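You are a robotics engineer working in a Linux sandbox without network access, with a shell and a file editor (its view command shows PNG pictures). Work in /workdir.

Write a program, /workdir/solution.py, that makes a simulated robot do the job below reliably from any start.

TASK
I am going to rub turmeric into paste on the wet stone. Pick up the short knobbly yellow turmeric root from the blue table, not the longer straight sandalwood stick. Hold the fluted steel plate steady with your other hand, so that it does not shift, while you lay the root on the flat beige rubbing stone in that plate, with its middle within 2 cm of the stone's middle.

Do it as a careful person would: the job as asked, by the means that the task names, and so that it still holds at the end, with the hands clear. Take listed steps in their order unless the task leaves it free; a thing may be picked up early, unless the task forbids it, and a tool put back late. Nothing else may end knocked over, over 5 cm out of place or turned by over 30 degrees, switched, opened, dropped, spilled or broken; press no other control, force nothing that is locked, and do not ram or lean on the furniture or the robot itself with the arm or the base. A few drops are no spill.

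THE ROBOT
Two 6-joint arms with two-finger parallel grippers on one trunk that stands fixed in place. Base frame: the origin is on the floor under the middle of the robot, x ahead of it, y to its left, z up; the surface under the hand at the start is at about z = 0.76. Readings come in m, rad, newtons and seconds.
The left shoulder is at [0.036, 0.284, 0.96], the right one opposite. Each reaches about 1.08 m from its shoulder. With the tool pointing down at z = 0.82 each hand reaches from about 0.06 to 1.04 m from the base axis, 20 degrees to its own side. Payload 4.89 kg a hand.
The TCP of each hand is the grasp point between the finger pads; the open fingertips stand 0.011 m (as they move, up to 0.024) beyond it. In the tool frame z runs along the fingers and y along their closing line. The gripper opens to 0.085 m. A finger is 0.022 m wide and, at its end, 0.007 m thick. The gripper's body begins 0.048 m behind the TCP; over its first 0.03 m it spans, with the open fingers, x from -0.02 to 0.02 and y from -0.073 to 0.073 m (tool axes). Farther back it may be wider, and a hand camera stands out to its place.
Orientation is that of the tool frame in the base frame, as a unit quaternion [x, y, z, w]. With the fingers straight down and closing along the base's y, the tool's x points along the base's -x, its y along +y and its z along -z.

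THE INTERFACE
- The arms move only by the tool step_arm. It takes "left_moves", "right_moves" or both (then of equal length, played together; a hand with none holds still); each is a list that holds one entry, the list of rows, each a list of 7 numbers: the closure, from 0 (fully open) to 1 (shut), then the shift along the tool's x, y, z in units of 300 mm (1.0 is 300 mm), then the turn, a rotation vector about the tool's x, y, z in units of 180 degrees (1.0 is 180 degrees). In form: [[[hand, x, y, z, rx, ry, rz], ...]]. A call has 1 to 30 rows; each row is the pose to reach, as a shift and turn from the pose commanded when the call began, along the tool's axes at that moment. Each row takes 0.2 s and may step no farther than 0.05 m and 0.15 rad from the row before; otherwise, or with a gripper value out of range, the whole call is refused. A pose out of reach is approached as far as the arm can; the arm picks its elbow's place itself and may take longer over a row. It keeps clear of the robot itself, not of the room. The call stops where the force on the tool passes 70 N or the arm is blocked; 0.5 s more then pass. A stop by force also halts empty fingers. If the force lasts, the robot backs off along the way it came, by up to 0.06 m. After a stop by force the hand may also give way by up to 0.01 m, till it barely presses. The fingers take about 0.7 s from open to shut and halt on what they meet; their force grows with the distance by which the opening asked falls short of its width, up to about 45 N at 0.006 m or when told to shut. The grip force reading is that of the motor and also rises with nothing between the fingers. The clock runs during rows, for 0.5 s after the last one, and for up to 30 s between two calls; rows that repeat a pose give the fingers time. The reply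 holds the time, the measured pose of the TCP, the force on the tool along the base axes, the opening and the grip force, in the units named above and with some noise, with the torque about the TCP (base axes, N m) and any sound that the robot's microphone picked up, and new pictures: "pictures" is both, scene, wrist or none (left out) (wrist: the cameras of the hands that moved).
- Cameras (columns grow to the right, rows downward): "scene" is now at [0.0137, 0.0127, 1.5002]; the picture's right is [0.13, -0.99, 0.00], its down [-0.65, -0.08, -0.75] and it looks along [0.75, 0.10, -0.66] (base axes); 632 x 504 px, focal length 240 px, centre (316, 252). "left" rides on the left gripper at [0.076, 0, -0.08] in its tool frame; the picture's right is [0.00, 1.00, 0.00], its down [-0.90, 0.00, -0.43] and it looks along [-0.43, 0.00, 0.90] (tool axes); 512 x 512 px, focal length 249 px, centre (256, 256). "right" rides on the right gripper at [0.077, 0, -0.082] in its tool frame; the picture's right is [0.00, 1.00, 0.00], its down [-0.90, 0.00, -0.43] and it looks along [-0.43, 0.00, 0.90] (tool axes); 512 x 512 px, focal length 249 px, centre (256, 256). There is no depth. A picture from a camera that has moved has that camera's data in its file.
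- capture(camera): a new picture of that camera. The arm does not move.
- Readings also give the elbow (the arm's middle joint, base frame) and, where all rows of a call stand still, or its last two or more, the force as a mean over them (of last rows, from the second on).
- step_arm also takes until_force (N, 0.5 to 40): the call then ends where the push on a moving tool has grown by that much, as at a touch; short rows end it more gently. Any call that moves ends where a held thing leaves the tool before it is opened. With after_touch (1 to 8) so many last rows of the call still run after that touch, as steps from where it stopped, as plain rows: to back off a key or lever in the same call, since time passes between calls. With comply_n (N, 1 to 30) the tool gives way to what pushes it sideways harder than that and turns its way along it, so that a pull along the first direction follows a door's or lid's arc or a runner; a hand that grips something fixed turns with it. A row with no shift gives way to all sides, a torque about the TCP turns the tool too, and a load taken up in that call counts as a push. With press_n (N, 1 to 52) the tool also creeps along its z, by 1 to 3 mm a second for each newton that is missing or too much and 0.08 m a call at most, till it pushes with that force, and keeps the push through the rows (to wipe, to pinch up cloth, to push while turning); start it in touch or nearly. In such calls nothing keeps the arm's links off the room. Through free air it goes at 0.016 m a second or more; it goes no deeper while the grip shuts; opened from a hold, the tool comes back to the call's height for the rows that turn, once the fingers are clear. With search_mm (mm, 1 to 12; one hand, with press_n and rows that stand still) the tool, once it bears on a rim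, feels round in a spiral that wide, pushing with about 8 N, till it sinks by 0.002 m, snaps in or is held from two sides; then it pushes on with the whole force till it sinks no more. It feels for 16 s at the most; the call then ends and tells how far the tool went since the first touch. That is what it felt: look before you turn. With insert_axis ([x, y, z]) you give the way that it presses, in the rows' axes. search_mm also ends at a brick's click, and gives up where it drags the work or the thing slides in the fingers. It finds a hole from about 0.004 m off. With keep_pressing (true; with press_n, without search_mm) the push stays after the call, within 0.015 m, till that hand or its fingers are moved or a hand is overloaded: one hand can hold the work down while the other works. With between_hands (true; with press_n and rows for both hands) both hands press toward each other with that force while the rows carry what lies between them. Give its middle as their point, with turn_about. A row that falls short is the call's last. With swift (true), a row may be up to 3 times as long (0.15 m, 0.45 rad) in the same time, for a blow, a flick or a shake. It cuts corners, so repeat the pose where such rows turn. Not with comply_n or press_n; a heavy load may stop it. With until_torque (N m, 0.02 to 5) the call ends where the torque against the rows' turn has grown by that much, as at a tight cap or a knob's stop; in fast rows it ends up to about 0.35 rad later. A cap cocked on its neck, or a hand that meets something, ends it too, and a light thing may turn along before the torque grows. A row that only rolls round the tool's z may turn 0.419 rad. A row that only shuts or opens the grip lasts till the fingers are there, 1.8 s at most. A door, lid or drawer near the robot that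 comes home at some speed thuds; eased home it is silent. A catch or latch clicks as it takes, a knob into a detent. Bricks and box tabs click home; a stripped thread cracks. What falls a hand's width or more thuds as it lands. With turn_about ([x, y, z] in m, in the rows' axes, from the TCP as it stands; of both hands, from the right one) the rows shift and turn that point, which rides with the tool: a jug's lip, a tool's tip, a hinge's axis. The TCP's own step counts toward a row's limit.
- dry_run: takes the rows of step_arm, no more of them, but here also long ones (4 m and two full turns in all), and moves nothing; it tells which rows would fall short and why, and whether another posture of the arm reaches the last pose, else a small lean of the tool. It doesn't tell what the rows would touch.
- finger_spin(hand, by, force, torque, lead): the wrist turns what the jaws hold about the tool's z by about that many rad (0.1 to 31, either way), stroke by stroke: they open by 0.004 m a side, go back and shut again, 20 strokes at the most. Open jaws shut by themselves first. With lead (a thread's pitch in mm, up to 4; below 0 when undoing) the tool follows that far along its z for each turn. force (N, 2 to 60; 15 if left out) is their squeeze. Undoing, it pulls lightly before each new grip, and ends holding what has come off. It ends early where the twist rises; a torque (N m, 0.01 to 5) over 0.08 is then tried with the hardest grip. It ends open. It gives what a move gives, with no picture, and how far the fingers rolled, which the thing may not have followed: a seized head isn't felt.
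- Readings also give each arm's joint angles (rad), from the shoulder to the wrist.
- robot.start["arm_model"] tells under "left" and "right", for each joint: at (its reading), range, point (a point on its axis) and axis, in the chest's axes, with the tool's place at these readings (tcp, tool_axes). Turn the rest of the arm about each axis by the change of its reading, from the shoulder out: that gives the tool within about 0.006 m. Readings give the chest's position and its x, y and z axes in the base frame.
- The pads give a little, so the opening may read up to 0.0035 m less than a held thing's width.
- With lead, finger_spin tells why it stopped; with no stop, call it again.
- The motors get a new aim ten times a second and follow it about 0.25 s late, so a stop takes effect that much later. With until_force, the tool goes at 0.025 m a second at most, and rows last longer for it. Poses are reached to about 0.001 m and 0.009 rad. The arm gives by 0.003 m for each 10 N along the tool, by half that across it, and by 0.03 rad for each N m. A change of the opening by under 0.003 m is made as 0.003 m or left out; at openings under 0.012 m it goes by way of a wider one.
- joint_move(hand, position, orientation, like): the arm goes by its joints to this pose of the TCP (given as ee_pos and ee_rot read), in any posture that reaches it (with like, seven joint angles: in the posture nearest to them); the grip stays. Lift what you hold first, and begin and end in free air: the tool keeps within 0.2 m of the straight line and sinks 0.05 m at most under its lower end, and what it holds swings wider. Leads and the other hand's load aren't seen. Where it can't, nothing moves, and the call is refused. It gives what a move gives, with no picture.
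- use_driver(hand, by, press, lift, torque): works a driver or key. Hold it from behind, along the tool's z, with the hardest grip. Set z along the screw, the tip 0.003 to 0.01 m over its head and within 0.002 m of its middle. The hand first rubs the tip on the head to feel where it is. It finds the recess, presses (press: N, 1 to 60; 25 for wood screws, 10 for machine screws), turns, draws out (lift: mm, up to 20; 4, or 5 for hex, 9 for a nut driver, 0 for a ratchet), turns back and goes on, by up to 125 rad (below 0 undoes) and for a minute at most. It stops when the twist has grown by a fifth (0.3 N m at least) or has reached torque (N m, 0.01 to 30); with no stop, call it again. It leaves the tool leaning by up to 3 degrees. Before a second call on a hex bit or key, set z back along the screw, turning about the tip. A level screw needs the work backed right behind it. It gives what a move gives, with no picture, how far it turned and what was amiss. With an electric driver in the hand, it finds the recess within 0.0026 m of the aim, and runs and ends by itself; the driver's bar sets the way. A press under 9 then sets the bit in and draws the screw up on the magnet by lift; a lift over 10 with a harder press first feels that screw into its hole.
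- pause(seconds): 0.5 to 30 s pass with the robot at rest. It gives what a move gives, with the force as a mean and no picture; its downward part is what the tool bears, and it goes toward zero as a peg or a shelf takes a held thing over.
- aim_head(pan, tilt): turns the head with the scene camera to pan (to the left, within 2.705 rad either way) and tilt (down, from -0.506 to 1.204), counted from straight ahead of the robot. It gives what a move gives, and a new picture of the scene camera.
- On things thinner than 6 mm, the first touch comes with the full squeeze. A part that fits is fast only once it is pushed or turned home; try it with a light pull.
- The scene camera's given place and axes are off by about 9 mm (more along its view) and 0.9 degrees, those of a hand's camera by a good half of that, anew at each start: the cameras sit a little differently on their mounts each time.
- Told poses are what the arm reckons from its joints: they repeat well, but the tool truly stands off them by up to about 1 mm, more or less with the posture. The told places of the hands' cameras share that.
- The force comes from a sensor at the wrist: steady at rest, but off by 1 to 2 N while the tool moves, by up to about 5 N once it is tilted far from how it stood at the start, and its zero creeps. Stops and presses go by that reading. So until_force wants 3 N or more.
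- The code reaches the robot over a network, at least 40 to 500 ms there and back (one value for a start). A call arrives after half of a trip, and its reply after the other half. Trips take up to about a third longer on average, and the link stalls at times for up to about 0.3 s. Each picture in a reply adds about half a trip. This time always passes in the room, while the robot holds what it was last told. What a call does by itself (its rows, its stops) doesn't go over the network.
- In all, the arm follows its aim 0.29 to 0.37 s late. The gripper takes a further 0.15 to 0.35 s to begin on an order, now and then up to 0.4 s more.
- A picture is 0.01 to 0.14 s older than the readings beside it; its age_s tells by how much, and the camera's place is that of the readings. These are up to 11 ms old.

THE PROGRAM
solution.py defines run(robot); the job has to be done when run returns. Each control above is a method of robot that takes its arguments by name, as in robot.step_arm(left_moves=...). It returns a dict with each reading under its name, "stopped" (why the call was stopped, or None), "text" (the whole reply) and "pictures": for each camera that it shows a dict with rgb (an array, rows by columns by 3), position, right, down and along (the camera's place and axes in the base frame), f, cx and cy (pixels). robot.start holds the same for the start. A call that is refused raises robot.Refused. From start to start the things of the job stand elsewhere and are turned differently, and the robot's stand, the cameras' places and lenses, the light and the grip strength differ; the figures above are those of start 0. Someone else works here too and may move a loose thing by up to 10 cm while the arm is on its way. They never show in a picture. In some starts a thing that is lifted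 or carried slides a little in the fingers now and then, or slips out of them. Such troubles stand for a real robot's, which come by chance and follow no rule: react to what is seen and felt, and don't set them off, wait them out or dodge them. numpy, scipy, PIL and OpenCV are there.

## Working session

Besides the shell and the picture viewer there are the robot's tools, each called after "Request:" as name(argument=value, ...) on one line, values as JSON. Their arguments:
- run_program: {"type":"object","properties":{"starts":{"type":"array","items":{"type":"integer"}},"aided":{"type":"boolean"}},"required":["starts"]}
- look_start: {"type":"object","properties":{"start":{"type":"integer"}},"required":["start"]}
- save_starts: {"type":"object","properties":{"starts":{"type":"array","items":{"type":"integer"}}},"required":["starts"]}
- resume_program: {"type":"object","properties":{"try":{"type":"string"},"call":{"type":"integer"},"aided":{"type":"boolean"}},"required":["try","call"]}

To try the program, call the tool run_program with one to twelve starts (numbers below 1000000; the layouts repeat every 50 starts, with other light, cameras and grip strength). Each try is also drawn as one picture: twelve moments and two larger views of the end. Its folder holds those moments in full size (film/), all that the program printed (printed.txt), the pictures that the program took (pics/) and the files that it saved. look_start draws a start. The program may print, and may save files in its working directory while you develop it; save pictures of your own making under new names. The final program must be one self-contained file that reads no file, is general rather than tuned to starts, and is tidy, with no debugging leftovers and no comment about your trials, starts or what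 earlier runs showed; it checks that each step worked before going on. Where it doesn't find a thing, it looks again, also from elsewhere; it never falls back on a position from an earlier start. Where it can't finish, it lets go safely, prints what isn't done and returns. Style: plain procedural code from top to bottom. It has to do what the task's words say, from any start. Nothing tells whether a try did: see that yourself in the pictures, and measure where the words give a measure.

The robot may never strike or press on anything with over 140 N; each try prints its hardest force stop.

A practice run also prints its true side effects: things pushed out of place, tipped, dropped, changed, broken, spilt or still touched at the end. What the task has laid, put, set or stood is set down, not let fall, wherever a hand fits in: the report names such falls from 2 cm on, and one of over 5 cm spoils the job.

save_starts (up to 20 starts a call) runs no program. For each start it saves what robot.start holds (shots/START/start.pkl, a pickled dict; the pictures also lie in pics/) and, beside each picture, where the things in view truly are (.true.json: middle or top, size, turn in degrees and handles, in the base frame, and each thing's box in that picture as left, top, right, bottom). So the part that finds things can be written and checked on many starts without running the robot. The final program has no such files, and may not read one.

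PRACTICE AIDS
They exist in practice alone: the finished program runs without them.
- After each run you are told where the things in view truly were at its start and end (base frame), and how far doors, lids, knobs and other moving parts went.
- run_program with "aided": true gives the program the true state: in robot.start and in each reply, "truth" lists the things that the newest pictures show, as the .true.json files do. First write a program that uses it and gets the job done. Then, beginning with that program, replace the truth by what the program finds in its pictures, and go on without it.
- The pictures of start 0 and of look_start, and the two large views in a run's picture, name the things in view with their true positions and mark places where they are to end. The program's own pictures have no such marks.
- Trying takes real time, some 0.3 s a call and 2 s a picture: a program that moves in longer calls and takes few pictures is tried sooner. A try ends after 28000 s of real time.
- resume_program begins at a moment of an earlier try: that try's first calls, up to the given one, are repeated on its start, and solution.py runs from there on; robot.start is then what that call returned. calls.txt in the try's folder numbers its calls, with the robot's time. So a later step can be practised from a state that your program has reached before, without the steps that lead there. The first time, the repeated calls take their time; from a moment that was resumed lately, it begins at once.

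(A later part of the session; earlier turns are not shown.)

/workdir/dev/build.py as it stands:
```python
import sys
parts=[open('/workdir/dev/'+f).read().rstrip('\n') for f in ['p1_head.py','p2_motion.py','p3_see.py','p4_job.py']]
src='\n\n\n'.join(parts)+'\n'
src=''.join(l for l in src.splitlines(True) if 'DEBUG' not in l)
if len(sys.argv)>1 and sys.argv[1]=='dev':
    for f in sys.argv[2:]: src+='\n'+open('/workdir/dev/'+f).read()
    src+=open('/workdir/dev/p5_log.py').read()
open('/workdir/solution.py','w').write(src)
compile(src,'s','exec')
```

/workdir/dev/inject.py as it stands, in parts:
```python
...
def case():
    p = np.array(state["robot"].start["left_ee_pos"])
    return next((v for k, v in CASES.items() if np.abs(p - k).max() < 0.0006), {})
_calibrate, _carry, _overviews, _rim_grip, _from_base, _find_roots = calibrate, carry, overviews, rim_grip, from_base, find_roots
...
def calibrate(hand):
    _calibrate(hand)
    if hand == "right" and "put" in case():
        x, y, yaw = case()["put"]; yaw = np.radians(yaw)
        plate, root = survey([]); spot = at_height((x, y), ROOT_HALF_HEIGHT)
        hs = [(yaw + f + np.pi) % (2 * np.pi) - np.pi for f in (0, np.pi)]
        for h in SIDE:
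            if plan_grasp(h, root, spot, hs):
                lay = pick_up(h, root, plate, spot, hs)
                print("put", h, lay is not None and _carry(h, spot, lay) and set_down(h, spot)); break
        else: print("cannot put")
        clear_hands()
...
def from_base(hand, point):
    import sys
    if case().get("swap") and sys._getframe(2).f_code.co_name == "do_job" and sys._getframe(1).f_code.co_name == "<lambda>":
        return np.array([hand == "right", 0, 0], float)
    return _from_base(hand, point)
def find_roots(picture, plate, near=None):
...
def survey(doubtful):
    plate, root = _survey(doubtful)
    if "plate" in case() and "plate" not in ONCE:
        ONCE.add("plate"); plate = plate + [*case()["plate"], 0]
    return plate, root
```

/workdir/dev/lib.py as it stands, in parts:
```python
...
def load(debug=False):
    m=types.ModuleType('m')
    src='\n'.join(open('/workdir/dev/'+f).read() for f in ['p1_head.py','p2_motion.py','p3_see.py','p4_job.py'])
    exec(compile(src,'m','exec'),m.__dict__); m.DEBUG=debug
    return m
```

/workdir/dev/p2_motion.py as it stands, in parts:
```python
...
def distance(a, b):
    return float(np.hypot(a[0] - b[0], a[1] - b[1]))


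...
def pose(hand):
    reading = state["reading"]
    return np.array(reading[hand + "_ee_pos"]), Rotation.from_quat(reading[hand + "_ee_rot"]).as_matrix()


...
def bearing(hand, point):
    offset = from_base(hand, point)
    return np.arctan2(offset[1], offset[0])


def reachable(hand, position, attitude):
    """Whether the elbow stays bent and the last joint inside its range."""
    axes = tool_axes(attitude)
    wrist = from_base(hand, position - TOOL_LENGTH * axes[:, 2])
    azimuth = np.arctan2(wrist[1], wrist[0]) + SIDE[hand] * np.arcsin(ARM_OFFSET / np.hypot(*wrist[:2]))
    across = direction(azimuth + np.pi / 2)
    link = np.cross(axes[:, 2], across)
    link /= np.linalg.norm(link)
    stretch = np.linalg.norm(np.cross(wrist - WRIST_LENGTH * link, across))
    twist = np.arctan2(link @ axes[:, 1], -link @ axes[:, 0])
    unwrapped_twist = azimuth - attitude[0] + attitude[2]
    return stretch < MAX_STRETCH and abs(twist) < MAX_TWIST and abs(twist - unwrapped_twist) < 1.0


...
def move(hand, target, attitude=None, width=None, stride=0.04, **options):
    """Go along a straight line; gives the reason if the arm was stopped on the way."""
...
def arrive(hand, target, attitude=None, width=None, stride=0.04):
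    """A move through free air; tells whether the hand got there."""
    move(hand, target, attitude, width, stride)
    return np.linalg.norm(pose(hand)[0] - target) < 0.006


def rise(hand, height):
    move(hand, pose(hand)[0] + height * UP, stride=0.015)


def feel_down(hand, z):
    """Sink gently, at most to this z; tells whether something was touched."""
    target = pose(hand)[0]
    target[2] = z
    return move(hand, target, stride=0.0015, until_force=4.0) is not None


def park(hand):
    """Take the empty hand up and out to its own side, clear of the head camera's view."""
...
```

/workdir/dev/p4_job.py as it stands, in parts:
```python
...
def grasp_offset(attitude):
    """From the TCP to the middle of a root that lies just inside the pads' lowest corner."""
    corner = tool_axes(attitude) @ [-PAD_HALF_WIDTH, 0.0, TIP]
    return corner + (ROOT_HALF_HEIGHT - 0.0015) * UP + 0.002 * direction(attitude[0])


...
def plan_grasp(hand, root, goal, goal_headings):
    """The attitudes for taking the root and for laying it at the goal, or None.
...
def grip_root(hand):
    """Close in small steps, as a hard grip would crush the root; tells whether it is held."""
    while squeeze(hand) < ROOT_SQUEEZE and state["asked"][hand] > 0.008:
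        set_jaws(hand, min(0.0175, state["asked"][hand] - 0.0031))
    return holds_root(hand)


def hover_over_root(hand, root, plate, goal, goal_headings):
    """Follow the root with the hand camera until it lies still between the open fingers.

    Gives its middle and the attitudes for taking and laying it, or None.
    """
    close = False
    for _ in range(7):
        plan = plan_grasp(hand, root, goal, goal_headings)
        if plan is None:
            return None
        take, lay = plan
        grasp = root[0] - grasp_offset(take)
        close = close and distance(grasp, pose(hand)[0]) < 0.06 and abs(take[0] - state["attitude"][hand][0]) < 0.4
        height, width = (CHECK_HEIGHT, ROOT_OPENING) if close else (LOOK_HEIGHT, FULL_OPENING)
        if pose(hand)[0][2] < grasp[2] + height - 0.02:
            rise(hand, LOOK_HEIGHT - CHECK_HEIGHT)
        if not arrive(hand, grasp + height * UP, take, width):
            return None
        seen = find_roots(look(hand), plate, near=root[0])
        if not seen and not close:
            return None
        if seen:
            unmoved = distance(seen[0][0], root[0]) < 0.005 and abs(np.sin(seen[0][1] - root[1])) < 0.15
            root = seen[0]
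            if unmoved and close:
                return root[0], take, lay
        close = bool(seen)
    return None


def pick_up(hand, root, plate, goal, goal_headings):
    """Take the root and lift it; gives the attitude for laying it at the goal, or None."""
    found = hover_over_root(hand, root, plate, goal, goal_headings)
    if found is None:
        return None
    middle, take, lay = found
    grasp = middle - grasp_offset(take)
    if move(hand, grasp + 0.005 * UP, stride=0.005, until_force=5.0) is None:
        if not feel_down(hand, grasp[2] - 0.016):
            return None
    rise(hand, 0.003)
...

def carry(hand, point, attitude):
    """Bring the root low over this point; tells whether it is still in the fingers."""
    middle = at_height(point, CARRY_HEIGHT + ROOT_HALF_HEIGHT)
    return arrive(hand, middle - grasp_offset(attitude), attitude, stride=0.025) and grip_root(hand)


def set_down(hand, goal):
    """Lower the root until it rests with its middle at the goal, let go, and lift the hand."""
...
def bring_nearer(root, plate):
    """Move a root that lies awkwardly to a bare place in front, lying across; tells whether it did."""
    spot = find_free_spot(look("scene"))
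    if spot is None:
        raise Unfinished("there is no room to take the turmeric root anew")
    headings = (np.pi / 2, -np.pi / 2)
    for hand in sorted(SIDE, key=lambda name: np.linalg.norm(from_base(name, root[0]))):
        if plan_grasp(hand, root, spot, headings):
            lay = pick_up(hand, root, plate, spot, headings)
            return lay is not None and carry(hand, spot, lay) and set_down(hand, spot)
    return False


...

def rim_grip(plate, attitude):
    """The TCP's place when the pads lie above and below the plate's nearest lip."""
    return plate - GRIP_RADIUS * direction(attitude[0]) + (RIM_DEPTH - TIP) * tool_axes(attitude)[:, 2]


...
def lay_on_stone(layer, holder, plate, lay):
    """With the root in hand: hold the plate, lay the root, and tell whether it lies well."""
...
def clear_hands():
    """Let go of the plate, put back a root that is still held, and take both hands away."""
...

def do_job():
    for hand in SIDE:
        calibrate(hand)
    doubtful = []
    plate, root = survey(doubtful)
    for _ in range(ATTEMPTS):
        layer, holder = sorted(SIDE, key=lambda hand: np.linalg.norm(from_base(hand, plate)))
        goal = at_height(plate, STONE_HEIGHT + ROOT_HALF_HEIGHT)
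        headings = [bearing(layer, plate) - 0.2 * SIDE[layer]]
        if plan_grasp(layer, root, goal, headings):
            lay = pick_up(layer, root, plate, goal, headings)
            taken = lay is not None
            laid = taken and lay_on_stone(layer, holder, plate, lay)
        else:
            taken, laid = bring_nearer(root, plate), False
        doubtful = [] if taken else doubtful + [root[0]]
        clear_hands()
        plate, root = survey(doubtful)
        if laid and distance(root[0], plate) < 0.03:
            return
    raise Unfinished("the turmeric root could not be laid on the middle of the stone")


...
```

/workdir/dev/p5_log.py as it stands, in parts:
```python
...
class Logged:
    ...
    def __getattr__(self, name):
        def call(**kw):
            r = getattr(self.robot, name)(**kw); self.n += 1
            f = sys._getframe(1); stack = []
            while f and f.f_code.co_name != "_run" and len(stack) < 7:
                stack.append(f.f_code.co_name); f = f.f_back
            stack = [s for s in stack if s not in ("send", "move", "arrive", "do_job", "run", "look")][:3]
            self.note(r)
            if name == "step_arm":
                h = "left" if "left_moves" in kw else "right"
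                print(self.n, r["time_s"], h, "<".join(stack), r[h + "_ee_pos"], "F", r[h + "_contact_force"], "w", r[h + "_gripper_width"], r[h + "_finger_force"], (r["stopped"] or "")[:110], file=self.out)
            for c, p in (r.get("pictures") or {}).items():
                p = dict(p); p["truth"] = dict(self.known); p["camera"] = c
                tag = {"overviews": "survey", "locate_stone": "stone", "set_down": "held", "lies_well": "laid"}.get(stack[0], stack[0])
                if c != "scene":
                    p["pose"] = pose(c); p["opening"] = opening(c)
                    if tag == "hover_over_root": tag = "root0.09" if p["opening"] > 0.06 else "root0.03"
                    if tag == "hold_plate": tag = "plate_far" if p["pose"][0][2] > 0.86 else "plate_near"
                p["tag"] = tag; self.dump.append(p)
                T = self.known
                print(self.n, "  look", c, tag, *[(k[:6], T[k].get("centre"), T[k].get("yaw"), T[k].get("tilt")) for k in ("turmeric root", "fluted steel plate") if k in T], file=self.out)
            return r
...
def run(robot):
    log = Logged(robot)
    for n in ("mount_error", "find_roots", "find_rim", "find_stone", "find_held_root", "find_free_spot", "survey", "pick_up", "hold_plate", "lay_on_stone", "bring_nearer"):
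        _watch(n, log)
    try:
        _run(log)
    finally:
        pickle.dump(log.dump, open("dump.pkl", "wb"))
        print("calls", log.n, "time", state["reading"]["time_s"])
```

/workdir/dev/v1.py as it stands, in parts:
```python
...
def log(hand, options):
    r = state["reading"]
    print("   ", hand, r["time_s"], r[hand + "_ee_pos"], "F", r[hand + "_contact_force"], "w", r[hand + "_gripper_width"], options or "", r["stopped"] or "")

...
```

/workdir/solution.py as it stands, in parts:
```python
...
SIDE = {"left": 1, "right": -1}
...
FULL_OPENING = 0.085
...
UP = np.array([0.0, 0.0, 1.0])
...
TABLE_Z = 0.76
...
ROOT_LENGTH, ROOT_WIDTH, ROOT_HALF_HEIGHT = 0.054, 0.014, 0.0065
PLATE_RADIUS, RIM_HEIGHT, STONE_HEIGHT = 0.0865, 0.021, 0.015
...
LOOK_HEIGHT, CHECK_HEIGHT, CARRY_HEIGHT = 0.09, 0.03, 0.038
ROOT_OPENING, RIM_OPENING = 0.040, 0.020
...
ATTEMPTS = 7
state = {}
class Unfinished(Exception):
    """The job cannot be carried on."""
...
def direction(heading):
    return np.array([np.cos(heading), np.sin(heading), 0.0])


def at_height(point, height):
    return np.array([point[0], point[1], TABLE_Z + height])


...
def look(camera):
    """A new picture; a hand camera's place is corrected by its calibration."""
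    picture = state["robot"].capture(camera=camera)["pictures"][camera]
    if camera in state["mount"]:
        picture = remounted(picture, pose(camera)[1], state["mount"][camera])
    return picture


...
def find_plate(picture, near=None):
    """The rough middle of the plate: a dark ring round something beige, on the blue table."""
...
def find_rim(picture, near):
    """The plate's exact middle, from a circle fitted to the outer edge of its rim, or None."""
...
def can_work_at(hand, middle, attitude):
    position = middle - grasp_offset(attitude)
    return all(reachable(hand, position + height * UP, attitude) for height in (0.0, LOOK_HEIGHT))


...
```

```bash
cd /workdir && for s in 250 251 252 253 254 255 256 257 258 259; do echo -n "$s "; grep -E "look .* laid" runs/018_start$s/log.txt | tail -1 | cut -c20-; python - <<E
import re,numpy as np
m=0
for l in open('runs/018_start$s/log.txt'):
    g=re.search(r' F (\[[^\]]*\])',l)
    if g:
        f=np.linalg.norm(eval(g.group(1)))
        if f>m: m,b=f,l[:70]
print('    max force %.1f'%m,b)
E
done; cut -c1-170 runs/018_start250/log.txt | sed -n 8,100p
```

```text
250 d ('turmer', [0.973, -0.107, 0.782], -149.0, 0) ('fluted', [0.975, -0.102, 0.771], -91.0, 0)
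    max force 5.6 27 56.5 right set_jaws<hold_plate<w [0.8849, -0.1457, 0.7928] F [3.5, 
251 d ('turmer', [0.972, -0.155, 0.782], -153.0, 0) ('fluted', [0.976, -0.151, 0.771], -90.0, 0)
    max force 2.8 40 74.1 left release_plate<clear_hands [0.8642, -0.0884, 0.8188] F [0.
252 d ('turmer', [0.925, -0.106, 0.782], -145.0, 0) ('fluted', [0.927, -0.101, 0.771], -89.0, 0)
    max force 3.1 21 39.2 left hold_plate<w<lay_on_stone [0.6955, -0.0321, 0.9062] F [0.
253 d ('turmer', [0.972, -0.107, 0.782], -153.0, 0) ('fluted', [0.975, -0.101, 0.771], -90.0, 0)
    max force 3.9 27 56.3 left set_jaws<hold_plate<w [0.8918, -0.0455, 0.7926] F [1.3, 0
254 d ('turmer', [1.022, -0.157, 0.782], -150.0, 0) ('fluted', [1.025, -0.151, 0.771], -90.0, 0)
    max force 3.4 27 47.4 left set_jaws<hold_plate<w [0.9356, -0.1052, 0.7921] F [0.6, -
255 d ('turmer', [1.022, -0.106, 0.782], -150.0, 0) ('fluted', [1.023, -0.102, 0.771], -91.0, 0)
    max force 4.9 34 70.0 left set_jaws<hold_plate<w [0.9346, -0.0546, 0.793] F [-0.4, 0
256 d ('turmer', [0.972, -0.155, 0.782], -152.0, 0) ('fluted', [0.974, -0.151, 0.771], -90.0, 0)
    max force 3.5 53 120.2 left set_jaws<hold_plate<w [0.8897, -0.0977, 0.793] F [2.2, -
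257 d ('turmer', [1.021, -0.055, 0.782], -147.0, 0) ('fluted', [1.024, -0.051, 0.771], -90.0, 0)
    max force 2.6 19 28.4 right feel_down<pick_up<w [0.7266, -0.0342, 0.7845] F [-0.3, 0
258 d ('turmer', [0.923, -0.107, 0.782], -148.0, 0) ('fluted', [0.925, -0.101, 0.771], -90.0, 0)
    max force 3.1 35 57.4 left set_jaws<hold_plate<w [0.8392, -0.0513, 0.7922] F [1.3, 0
259 d ('turmer', [0.974, -0.107, 0.782], -150.0, 0) ('fluted', [0.977, -0.102, 0.771], -90.0, 0)
    max force 3.6 46 102.5 left set_jaws<hold_plate<w [0.8868, -0.0497, 0.794] F [1.0, -
6 10.0 right park<overviews<overviews [0.5509, -0.5511, 0.9803] F [0.7, 0.5, 0.3] w 0.0853 0.0 
7   look scene survey ('turmer', [0.662, 0.267, 0.767], -90.0, 0) ('fluted', [0.975, -0.101, 0.771], -90.0, 0)
       find_roots -> [(([0.6564, 0.279 , 0.7665]), 1.4961934091463143)]
       survey -> (([0.955, 0.015, 0.781]), (([0.6564, 0.279 , 0.7665]), 1.4961934091463143))
8 16.7 left hover_over_root<pick_up<w [0.6032, 0.4153, 0.9295] F [0.4, -0.3, -0.1] w 0.0853 0.1 
9 21.6 left hover_over_root<pick_up<w [0.6568, 0.2818, 0.8783] F [1.0, -0.6, -1.4] w 0.0853 0.1 
10   look left root0.09 ('turmer', [0.662, 0.267, 0.767], -90.0, 0) ('fluted', [0.975, -0.101, 0.771], -90.0, 0)
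       find_roots -> [(([0.661 , 0.268 , 0.7665]), 1.5728078964652878)]
11 24.3 left hover_over_root<pick_up<w [0.6611, 0.2701, 0.819] F [0.8, -0.8, -1.1] w 0.04 0.1 
12   look left root0.03 ('turmer', [0.662, 0.267, 0.767], -90.0, 0) ('fluted', [0.975, -0.101, 0.771], -90.0, 0)
       find_roots -> [(([0.6613, 0.2678, 0.7665]), 1.5726191529811056)]
13 27.3 left pick_up<w [0.6614, 0.2702, 0.793] F [0.8, -0.8, -1.4] w 0.04 0.1 
14 29.9 left feel_down<pick_up<w [0.6616, 0.2703, 0.7855] F [0.2, -1.1, -0.5] w 0.04 0.0 stopped in row 9 (left hand): the force on the tool changed by as much as was ask
15 31.2 left rise<pick_up<w [0.661, 0.2703, 0.7885] F [0.0, -0.9, -1.7] w 0.04 0.0 
16 33.4 left set_jaws<grip_root<pick_up [0.6611, 0.2703, 0.7884] F [0.3, -0.9, -1.4] w 0.0181 0.0 
17 35.2 left set_jaws<grip_root<pick_up [0.6611, 0.2703, 0.7884] F [0.7, -0.8, -1.9] w 0.0149 0.1 
18 37.0 left set_jaws<grip_root<pick_up [0.6611, 0.2703, 0.7884] F [0.3, -0.5, -1.5] w 0.0135 9.0 
19 38.7 left rise<pick_up<w [0.6609, 0.2705, 0.8263] F [0.4, -0.9, -2.4] w 0.0135 8.7 
       pick_up -> (-0.6249425747550417, 0.4363323129985824, -3.141592653589793)
20 41.3 left carry<carry<lay_on_stone [0.8035, 0.2161, 0.8263] F [0.7, 0.0, -1.4] w 0.0135 8.5 
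21 45.9 right hold_plate<w<lay_on_stone [0.8326, -0.0434, 0.9066] F [2.6, 0.2, 1.6] w 0.0205 0.0 
22   look right plate_far ('turmer', [0.806, 0.214, 0.805], -35.0, 1) ('fluted', [0.975, -0.101, 0.771], -90.0, 0)
       find_rim -> [ 0.974  -0.1025  0.781 ]
23 48.8 right hold_plate<w<lay_on_stone [0.8653, -0.1566, 0.8125] F [2.6, 0.7, 0.8] w 0.0205 0.1 
24   look right plate_near ('turmer', [0.806, 0.214, 0.805], -35.0, 1) ('fluted', [0.975, -0.101, 0.771], -90.0, 0)
       find_rim -> [ 0.9725 -0.1067  0.781 ]
25 52.0 right hold_plate<w<lay_on_stone [0.8845, -0.1456, 0.7918] F [2.4, 0.2, 1.5] w 0.0205 0.1 
26 54.2 right set_jaws<hold_plate<w [0.8845, -0.1457, 0.792] F [2.4, 0.5, 1.6] w 0.0111 0.0 
27 56.5 right set_jaws<hold_plate<w [0.8849, -0.1457, 0.7928] F [3.5, 0.8, 4.3] w 0.0059 38.0 
       hold_plate -> [ 0.974  -0.1025  0.781 ]
28 59.8 left carry<carry<locate_stone [0.8796, -0.0334, 0.8266] F [0.7, -0.5, -1.3] w 0.0135 8.8 
29   look left stone ('turmer', [0.882, -0.035, 0.804], -35.0, 0) ('fluted', [0.975, -0.101, 0.771], -90.0, 0)
       find_stone -> [ 0.971  -0.1057  0.775 ]
30 63.2 left carry<carry<lay_on_stone [0.9447, -0.0851, 0.8266] F [0.0, 0.0, -1.7] w 0.0135 9.3 
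       lay_on_stone -> False
31 65.5 right set_jaws<release_plate<clear_hands [0.8848, -0.1453, 0.7918] F [2.2, 0.0, 1.6] w 0.02 0.1 
32 67.5 right release_plate<clear_hands [0.8595, -0.1582, 0.8196] F [3.0, 0.7, 1.4] w 0.02 0.0 
33 69.2 right park<clear_hands [0.8594, -0.1583, 0.8802] F [2.6, 0.2, 1.6] w 0.02 0.2 
34 72.8 right park<clear_hands [0.5516, -0.5513, 0.9816] F [-0.1, 0.1, 0.5] w 0.0853 0.0 
35 77.7 left carry<carry<clear_hands [0.6611, 0.2693, 0.8269] F [0.9, -0.9, -2.0] w 0.0135 8.3 
36   look left held ('turmer', [0.661, 0.266, 0.805], -89.0, 0) ('fluted', [0.975, -0.101, 0.771], -90.0, 0)
       find_held_root -> [0.6599 0.2664 0.805 ]
37 80.8 left set_down<clear_hands [0.6622, 0.2713, 0.7951] F [0.9, -1.2, -0.7] w 0.0135 8.2 
38 83.1 left feel_down<set_down<clear_hands [0.6623, 0.2712, 0.7881] F [0.5, -1.1, -0.9] w 0.0135 8.6 stopped in row 7 (left hand): the force on the tool changed by as mu
39 86.5 left set_jaws<set_down<clear_hands [0.6625, 0.2711, 0.7874] F [0.8, -1.2, -1.0] w 0.04 0.0 
40 88.1 left rise<set_down<clear_hands [0.6623, 0.2712, 0.8278] F [0.1, -1.1, -2.1] w 0.04 0.1 
41 89.7 left park<clear_hands [0.6619, 0.271, 0.8799] F [0.3, -1.8, -2.1] w 0.04 0.0 
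42 93.4 left park<clear_hands [0.6042, 0.4171, 0.9317] F [0.5, -0.4, 0.2] w 0.0853 0.0 
43 96.8 left park<clear_hands [0.5495, 0.5492, 0.9808] F [0.2, 0.0, 0.6] w 0.0853 0.2 
44   look scene survey ('turmer', [0.662, 0.268, 0.767], -89.0, 0) ('fluted', [0.975, -0.101, 0.771], -90.0, 0)
       find_roots -> [(([0.6567, 0.279 , 0.7665]), 1.5255511019299435)]
       survey -> (([ 0.955, -0.085,  0.781]), (([0.6567, 0.279 , 0.7665]), 1.5255511019299435))
45 103.9 right hover_over_root<pick_up<w [0.6052, -0.1276, 0.9292] F [0.5, 0.5, 1.0] w 0.0853 0.1 
46 109.1 right hover_over_root<pick_up<w [0.6557, 0.2764, 0.8778] F [1.8, 0.7, 1.7] w 0.0853 0.1 
47   look right root0.09 ('turmer', [0.662, 0.268, 0.767], -89.0, 0) ('fluted', [0.975, -0.101, 0.771], -90.0, 0)
       find_roots -> [(([0.6625, 0.267 , 0.7665]), 1.5842818035417996)]
48 111.8 right hover_over_root<pick_up<w [0.6632, 0.265, 0.819] F [1.2, 0.9, 1.1] w 0.0405 0.0 
49   look right root0.03 ('turmer', [0.662, 0.268, 0.767], -89.0, 0) ('fluted', [0.975, -0.101, 0.771], -90.0, 0)
       find_roots -> [(([0.6627, 0.267 , 0.7665]), 1.57627876847709)]
50 114.7 right pick_up<w [0.6633, 0.2654, 0.7936] F [1.0, 0.9, 1.8] w 0.0405 0.1 
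51 117.4 right feel_down<pick_up<w [0.6629, 0.2651, 0.7856] F [1.0, 0.6, 2.3] w 0.0405 0.3 stopped in row 9 (right hand): the force on the tool changed by as much as was 
52 118.7 right rise<pick_up<w [0.663, 0.265, 0.7884] F [1.6, 1.0, 1.1] w 0.0405 0.0 
53 121.0 right set_jaws<grip_root<pick_up [0.663, 0.265, 0.7885] F [1.7, 0.7, 1.2] w 0.0175 0.0 
54 122.9 right set_jaws<grip_root<pick_up [0.663, 0.265, 0.7885] F [1.9, 0.6, 0.9] w 0.0143 0.1 
55 124.7 right set_jaws<grip_root<pick_up [0.663, 0.2651, 0.7886] F [1.6, 0.9, 1.1] w 0.0135 8.9 
56 126.3 right rise<pick_up<w [0.663, 0.2651, 0.8269] F [1.4, 0.6, 1.0] w 0.0135 9.3 
       pick_up -> (0.5581583004757158, 0.4363323129985824, 3.141592653589793)
57 129.8 right carry<carry<lay_on_stone [0.7292, -0.0171, 0.8261] F [1.8, 0.7, 1.2] w 0.0135 9.1 
58 133.0 right carry<carry<lay_on_stone [0.7889, -0.2761, 0.8268] F [1.8, 0.9, 1.1] w 0.0135 9.2 
59 137.1 left hold_plate<w<lay_on_stone [0.6989, 0.2551, 0.9424] F [0.1, 0.1, -0.3] w 0.0205 0.0 
60 140.9 left hold_plate<w<lay_on_stone [0.8377, -0.0186, 0.9076] F [0.2, -0.9, -1.7] w 0.0205 0.1 
61   look left plate_far ('turmer', [0.791, -0.274, 0.805], -149.0, 1) ('fluted', [0.975, -0.101, 0.771], -90.0, 0)
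       find_rim -> [ 0.9735 -0.1049  0.781 ]
62 143.7 left hold_plate<w<lay_on_stone [0.8683, -0.0454, 0.8117] F [1.1, -1.4, -2.1] w 0.0205 0.1 
63   look left plate_near ('turmer', [0.791, -0.274, 0.805], -149.0, 1) ('fluted', [0.975, -0.101, 0.771], -90.0, 0)
       find_rim -> [ 0.9744 -0.1043  0.781 ]
64 147.0 left hold_plate<w<lay_on_stone [0.8871, -0.0559, 0.7927] F [1.4, -0.4, -1.7] w 0.0205 0.0 
65 149.2 left set_jaws<hold_plate<w [0.8871, -0.0558, 0.7929] F [1.1, -0.9, -1.5] w 0.0111 0.1 
66 151.4 left set_jaws<hold_plate<w [0.8876, -0.0554, 0.7929] F [2.1, 0.0, 0.0] w 0.0065 38.5 
       hold_plate -> [ 0.9735 -0.1049  0.781 ]
67 153.7 right carry<carry<locate_stone [0.8736, -0.1664, 0.827] F [2.0, 0.2, 0.6] w 0.014 8.3 
68   look right stone ('turmer', [0.875, -0.165, 0.805], -149.0, 0) ('fluted', [0.975, -0.102, 0.771], -90.0, 0)
       find_stone -> [ 0.9738 -0.1078  0.775 ]
69 156.3 right carry<carry<lay_on_stone [0.9719, -0.1095, 0.8264] F [1.9, -0.1, 0.0] w 0.014 8.6 
70   look right held ('turmer', [0.973, -0.108, 0.805], -149.0, 0) ('fluted', [0.975, -0.102, 0.771], -90.0, 0)
       find_held_root -> [ 0.9739 -0.1083  0.8045]
71 158.8 right set_down<lay_on_stone<w [0.9719, -0.1087, 0.8107] F [1.3, 0.5, 1.3] w 0.0135 9.3 
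72 161.4 right feel_down<set_down<lay_on_stone [0.9718, -0.1083, 0.8031] F [2.1, 0.7, 1.0] w 0.014 9.8 stopped in row 9 (right hand): the force on the tool changed by as 
73 163.7 right set_jaws<set_down<lay_on_stone [0.9719, -0.1083, 0.8033] F [1.9, 0.4, 1.0] w 0.04 0.0 
74 165.3 right rise<set_down<lay_on_stone [0.9718, -0.1084, 0.8438] F [1.9, 0.5, 0.5] w 0.04 0.1 
75 167.8 right lies_well<lay_on_stone<w [0.9209, -0.1399, 0.8832] F [2.3, 0.5, 0.8] w 0.0853 0.1 
76   look right laid ('turmer', [0.973, -0.107, 0.782], -149.0, 0) ('fluted', [0.975, -0.102, 0.771], -91.0, 0)
       find_roots -> [(([ 0.9739, -0.1077,  0.7815]), -2.6159314544797736)]
```

```bash
cd /workdir && python dev/build.py && cat > dev/ev9.py <<'E'
import sys,glob,pickle,numpy as np
sys.path.insert(0,'/workdir')
import solution as S
S.state.update(attitude={h:np.zeros(3) for h in S.SIDE})
errs=[]
for f in sorted(glob.glob('/workdir/runs/01[2-7]*/dump.pkl')):
    D=pickle.load(open(f,'rb'))
    for p in D:
        if p['tag']=='survey' and p['camera']=='scene' and 'fluted steel plate' in p['truth']:
            q=S.find_plate(p)
            if q is not None: errs.append(q[:2]-np.array(p['truth']['fluted steel plate']['centre'][:2]))
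            break
errs=np.array(errs); print(len(errs),'sd',errs.std(0).round(4),'min',errs.min(0).round(3),'max',errs.max(0).round(3))
for hand,roll in (('right',np.pi),('left',-np.pi)):
  for lean in (25,30,35,40,45,50):
    best=0
    for r in np.arange(0.8,1.25,0.002):
        b=0.35*-S.SIDE[hand]
        g=S.at_height(S.ARM_BASE*[1,S.SIDE[hand],1]+r*S.direction(b),0.0215)
        if S.can_work_at(hand,g,(b-0.2*S.SIDE[hand],np.radians(lean),roll)): best=r
    print(hand,lean,round(best,3))
for x in (.925,.975,1.025):
    print([(round(np.hypot(x-.06,y+.42),3),round(np.hypot(x-.06,y-.42),3)) for y in (-.051,-.101,-.151)])
E
python dev/ev9.py; grep -h "pick_up ->" runs/01[2-8]*/log.txt | awk -F, '{print $2}' | sort | uniq -c
```

```text
32 sd [0.0256 0.0135] min [-0.065 -0.034] max [0.04  0.026]
right 25 1.004
right 30 1.022
right 35 1.04
right 40 1.056
right 45 1.066
right 50 1.076
left 25 1.004
left 30 1.022
left 35 1.04
left 40 1.056
left 45 1.066
left 50 1.076
[(np.float64(0.94), np.float64(0.985)), (np.float64(0.922), np.float64(1.01)), (np.float64(0.906), np.float64(1.036))]
[(np.float64(0.987), np.float64(1.029)), (np.float64(0.969), np.float64(1.053)), (np.float64(0.954), np.float64(1.079))]
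[(np.float64(1.033), np.float64(1.074)), (np.float64(1.016), np.float64(1.097)), (np.float64(1.002), np.float64(1.121))]
      4 
     41  0.4363323129985824
      2  0.5235987755982988
      6  0.6108652381980153
      1  0.6981317007977318
      2  0.7853981633974483
```

```bash
cd /workdir && cp dev/p4_job.py dev/p4_job_v2.py && python - <<'E'
p='dev/p4_job.py'; s=open(p).read()
def rep(old,new):
    global s
    assert s.count(old)==1,(s.count(old),old)
    s=s.replace(old,new)
a=s.index('def hover_over_root'); b=s.index('def carry')
print(s[a:b])
s=s[:a]+'''def hover_over_root(hand, root, plate, goal, goal_headings):
    """Follow the root with the hand camera until it lies still between the open fingers.

    Gives the root as last seen, and the attitudes for taking and laying it or None.
    """
    close = False
    for _ in range(7):
        plan = plan_grasp(hand, root, goal, goal_headings)
        if plan is None:
            break
        take = plan[0]
        grasp = root[0] - grasp_offset(take)
        close = close and distance(grasp, pose(hand)[0]) < 0.06 and abs(take[0] - state["attitude"][hand][0]) < 0.4
        height, width = (CHECK_HEIGHT, ROOT_OPENING) if close else (LOOK_HEIGHT, FULL_OPENING)
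        if pose(hand)[0][2] < grasp[2] + height - 0.02:
            rise(hand, LOOK_HEIGHT - CHECK_HEIGHT)
        if not arrive(hand, grasp + height * UP, take, width):
            break
        seen = find_roots(look(hand), plate, near=root[0])
        if not seen and not close:
            break
        if seen:
            unmoved = distance(seen[0][0], root[0]) < 0.005 and abs(np.sin(seen[0][1] - root[1])) < 0.15
            root = seen[0]
            if unmoved and close:
                return root, plan
        close = bool(seen)
    return root, None


def pick_up(hand, middle, take):
    """From just above the root, take it and lift it; tells whether it is held."""
    grasp = middle - grasp_offset(take)
    if move(hand, grasp + 0.005 * UP, stride=0.005, until_force=5.0) is None:
        if not feel_down(hand, grasp[2] - 0.016):
            return False
    rise(hand, 0.003)
    if not grip_root(hand):
        return False
    state["taken_from"] = middle, take
    rise(hand, CARRY_HEIGHT - (middle[2] - ROOT_HALF_HEIGHT - TABLE_Z))
    return grip_root(hand)


'''+s[b:]
rep('''    for hand in sorted(SIDE, key=lambda name: np.linalg.norm(from_base(name, root[0]))):
        if plan_grasp(hand, root, spot, headings):
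            lay = pick_up(hand, root, plate, spot, headings)
            return lay is not None and carry(hand, spot, lay) and set_down(hand, spot)
    return False
''','''    for hand in hands_by_distance(root[0]):
        root, plan = hover_over_root(hand, root, plate, spot, headings)
        if plan:
            take, lay = plan
            return pick_up(hand, root[0], take) and carry(hand, spot, lay) and set_down(hand, spot)
        park(hand)
    return False
''')
rep('''def rim_grip(plate, attitude):''','''def laying_heading(hand, plate):
    """Toward the plate, turned a little so that the last joint stays inside its range."""
    return bearing(hand, plate) - 0.2 * SIDE[hand]


def measure_plate(rough):
    """Look down on the plate with the nearer hand; gives its exact middle, or the rough one."""
    hand = hands_by_distance(rough)[0]
    attitude = (laying_heading(hand, rough), np.radians(30), -SIDE[hand] * np.pi)
    for short in (0.14, 0.09, 0.19):
        move(hand, at_height(rough - short * direction(attitude[0]), 0.14), attitude)
        plate = find_rim(look(hand), near=rough)
        if plate is not None:
            return plate
    return rough


def rim_grip(plate, attitude):''')
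a=s.index('def do_job'); b=s.index('def run')
s=s[:a]+'''def attempt(plate, root):
    """One go at the job; tells whether the root was taken, and whether it was laid well."""
    plate = measure_plate(plate)
    layer, holder = hands_by_distance(plate)
    park(holder)
    goal, headings = at_height(plate, STONE_HEIGHT + ROOT_HALF_HEIGHT), [laying_heading(layer, plate)]
    root, plan = hover_over_root(layer, root, plate, goal, headings)
    if plan:
        take, lay = plan
        taken = pick_up(layer, root[0], take)
        return taken, taken and lay_on_stone(layer, holder, plate, lay)
    if plan_grasp(layer, root, goal, headings):
        return False, False
    park(layer)
    return bring_nearer(root, plate), False


def do_job():
    for hand in SIDE:
        calibrate(hand)
    doubtful = []
    plate, root = survey(doubtful)
    for _ in range(ATTEMPTS):
        taken, laid = attempt(plate, root)
        doubtful = [] if taken else doubtful + [root[0]]
        clear_hands()
        plate, root = survey(doubtful)
        if laid and distance(root[0], plate) < 0.03:
            return
    raise Unfinished("the turmeric root could not be laid on the middle of the stone")


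'''+s[b:]
open(p,'w').write(s)
p='dev/p2_motion.py'; s=open(p).read()
rep('''def reachable(hand''','''def hands_by_distance(point):
    return sorted(SIDE, key=lambda hand: np.linalg.norm(from_base(hand, point)))


def reachable(hand''')
open(p,'w').write(s)
p='dev/p5_log.py'; s=open(p).read()
rep('"pick_up", "hold_plate"','"pick_up", "hover_over_root", "hold_plate"')
rep('"lies_well": "laid"}','"lies_well": "laid", "measure_plate": "plate_top"}')
open(p,'w').write(s)
p='dev/mkinject.py'; s=open(p).read()
rep('''                lay = pick_up(h, root, plate, spot, hs)
                print("put", h, lay is not None and _carry(h, spot, lay) and set_down(h, spot)); break''','''                root, plan = hover_over_root(h, root, plate, spot, hs)
                print("put", h, plan is not None and pick_up(h, root[0], plan[0]) and _carry(h, spot, plan[1]) and set_down(h, spot)); break''')
rep('''sys._getframe(2).f_code.co_name == "do_job"''','''sys._getframe(3).f_code.co_name == "attempt"''')
rep('''    return plate, root
''','''    if "bias" in case():
        b = np.array([*case()["bias"], 0]); plate, root = plate + b, (root[0] + b, root[1])
    return plate, root
''')
open(p,'w').write(s)
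E
python dev/mkinject.py "{57:{'bias':(-0.06,0.0)},207:{'bias':(0.06,0.0)},257:{'bias':(0.0,0.07)},56:{'bias':(-0.05,-0.05)},206:{'put':(0.84,0.30,90),'bias':(-0.05,-0.05)},54:{'bias':(0.06,-0.03)},58:{'swap':1},59:{'decoy':1},61:{'drop':(-0.03,0.0,0)}}" && python dev/build.py dev inject.py && python -m pyflakes solution.py 2>/dev/null | head; cat dev/ev2.py
```

```text
def hover_over_root(hand, root, plate, goal, goal_headings):
    """Follow the root with the hand camera until it lies still between the open fingers.

    Gives its middle and the attitudes for taking and laying it, or None.
    """
    close = False
    for _ in range(7):
        plan = plan_grasp(hand, root, goal, goal_headings)
        if plan is None:
            return None
        take, lay = plan
        grasp = root[0] - grasp_offset(take)
        close = close and distance(grasp, pose(hand)[0]) < 0.06 and abs(take[0] - state["attitude"][hand][0]) < 0.4
        height, width = (CHECK_HEIGHT, ROOT_OPENING) if close else (LOOK_HEIGHT, FULL_OPENING)
        if pose(hand)[0][2] < grasp[2] + height - 0.02:
            rise(hand, LOOK_HEIGHT - CHECK_HEIGHT)
        if not arrive(hand, grasp + height * UP, take, width):
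            return None
        seen = find_roots(look(hand), plate, near=root[0])
        if not seen and not close:
            return None
        if seen:
            unmoved = distance(seen[0][0], root[0]) < 0.005 and abs(np.sin(seen[0][1] - root[1])) < 0.15
            root = seen[0]
            if unmoved and close:
                return root[0], take, lay
        close = bool(seen)
    return None


def pick_up(hand, root, plate, goal, goal_headings):
    """Take the root and lift it; gives the attitude for laying it at the goal, or None."""
    found = hover_over_root(hand, root, plate, goal, goal_headings)
    if found is None:
        return None
    middle, take, lay = found
    grasp = middle - grasp_offset(take)
    if move(hand, grasp + 0.005 * UP, stride=0.005, until_force=5.0) is None:
        if not feel_down(hand, grasp[2] - 0.016):
            return None
    rise(hand, 0.003)
    if grip_root(hand):
        state["taken_from"] = middle, take
        rise(hand, CARRY_HEIGHT - (middle[2] - ROOT_HALF_HEIGHT - TABLE_Z))
        if grip_root(hand):
            return lay
    return None



import sys,time;sys.path.insert(0,'dev')
from data import *
import lib
m=lib.load()
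np.set_printoptions(precision=1,suppress=True,legacy='1.25')
res={}
def add(k,n,v): res.setdefault(k,[]).append((n,v))
for n,D in dumps(sys.argv[1] if len(sys.argv)>1 else 'runs/*/dump.pkl'):
    mount={}
    for p in D:
        p=dict(p); h=p['camera']; T=p['truth']; tag=p['tag']
        if tag=='calibrate':
            e=m.mount_error(p,*p['pose'])
            if e is not None: mount[h]=e
            continue
        if h in mount: p=m.remounted(p,p['pose'][1],mount[h])
        R=np.array(T['turmeric root']['centre']);P=m.at_height(T['fluted steel plate']['centre'],m.RIM_HEIGHT);S=np.array(T['rubbing stone']['top'])
        def err(x,t): return None if x is None else (x-t)[:2]*1000
        if h=='scene':
            pl=m.find_plate(p); add(tag+' plate',n,err(pl,P))
            r=m.find_roots(p,P if pl is None else pl); add(tag+' root',n,err(r[0][0] if r else None,R))
            if len(r)>1: print(n,tag,'many',r)
        elif tag.startswith('root') or tag=='laid':
            r=m.find_roots(p,P,R); add(tag+' root',n,err(r[0][0] if r else None,R))
            if r: add(tag+' angle',n,np.array([(np.degrees(r[0][1])-T['turmeric root']['yaw']+90)%180-90]))
            if len(r)>1: print(n,tag,'many',r)
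        elif tag.startswith('plate'):
            add(tag,n,err(m.find_rim(p,P+[0.02,0.01,0]),P))
        elif tag=='held':
            from scipy.spatial.transform import Rotation
            m.state['reading']={h+'_ee_pos':p['pose'][0],h+'_ee_rot':Rotation.from_matrix(p['pose'][1]).as_quat()}
            a=p['pose'][1][:,2]; m.state['attitude']={h:(np.arctan2(a[1],a[0]),np.arccos(-a[2]),np.pi)}
            add(tag,n,err(m.find_held_root(p,h),R))
        if tag in('stone','laid'):
            add(tag+' stone',n,err(m.find_stone(p,P),S))
for k,v in res.items():
    ok=np.array([x for n,x in v if x is not None])
    print(k,len(ok),'/',len(v),*(['mean',ok.mean(0),'sd',ok.std(0),'max',np.abs(ok).max(0),v[int(np.argmax([0 if x is None else np.abs(x).max() for n,x in v]))][0]] if len(ok) else []),'MISS',[n for n,x in v if x is None])
```

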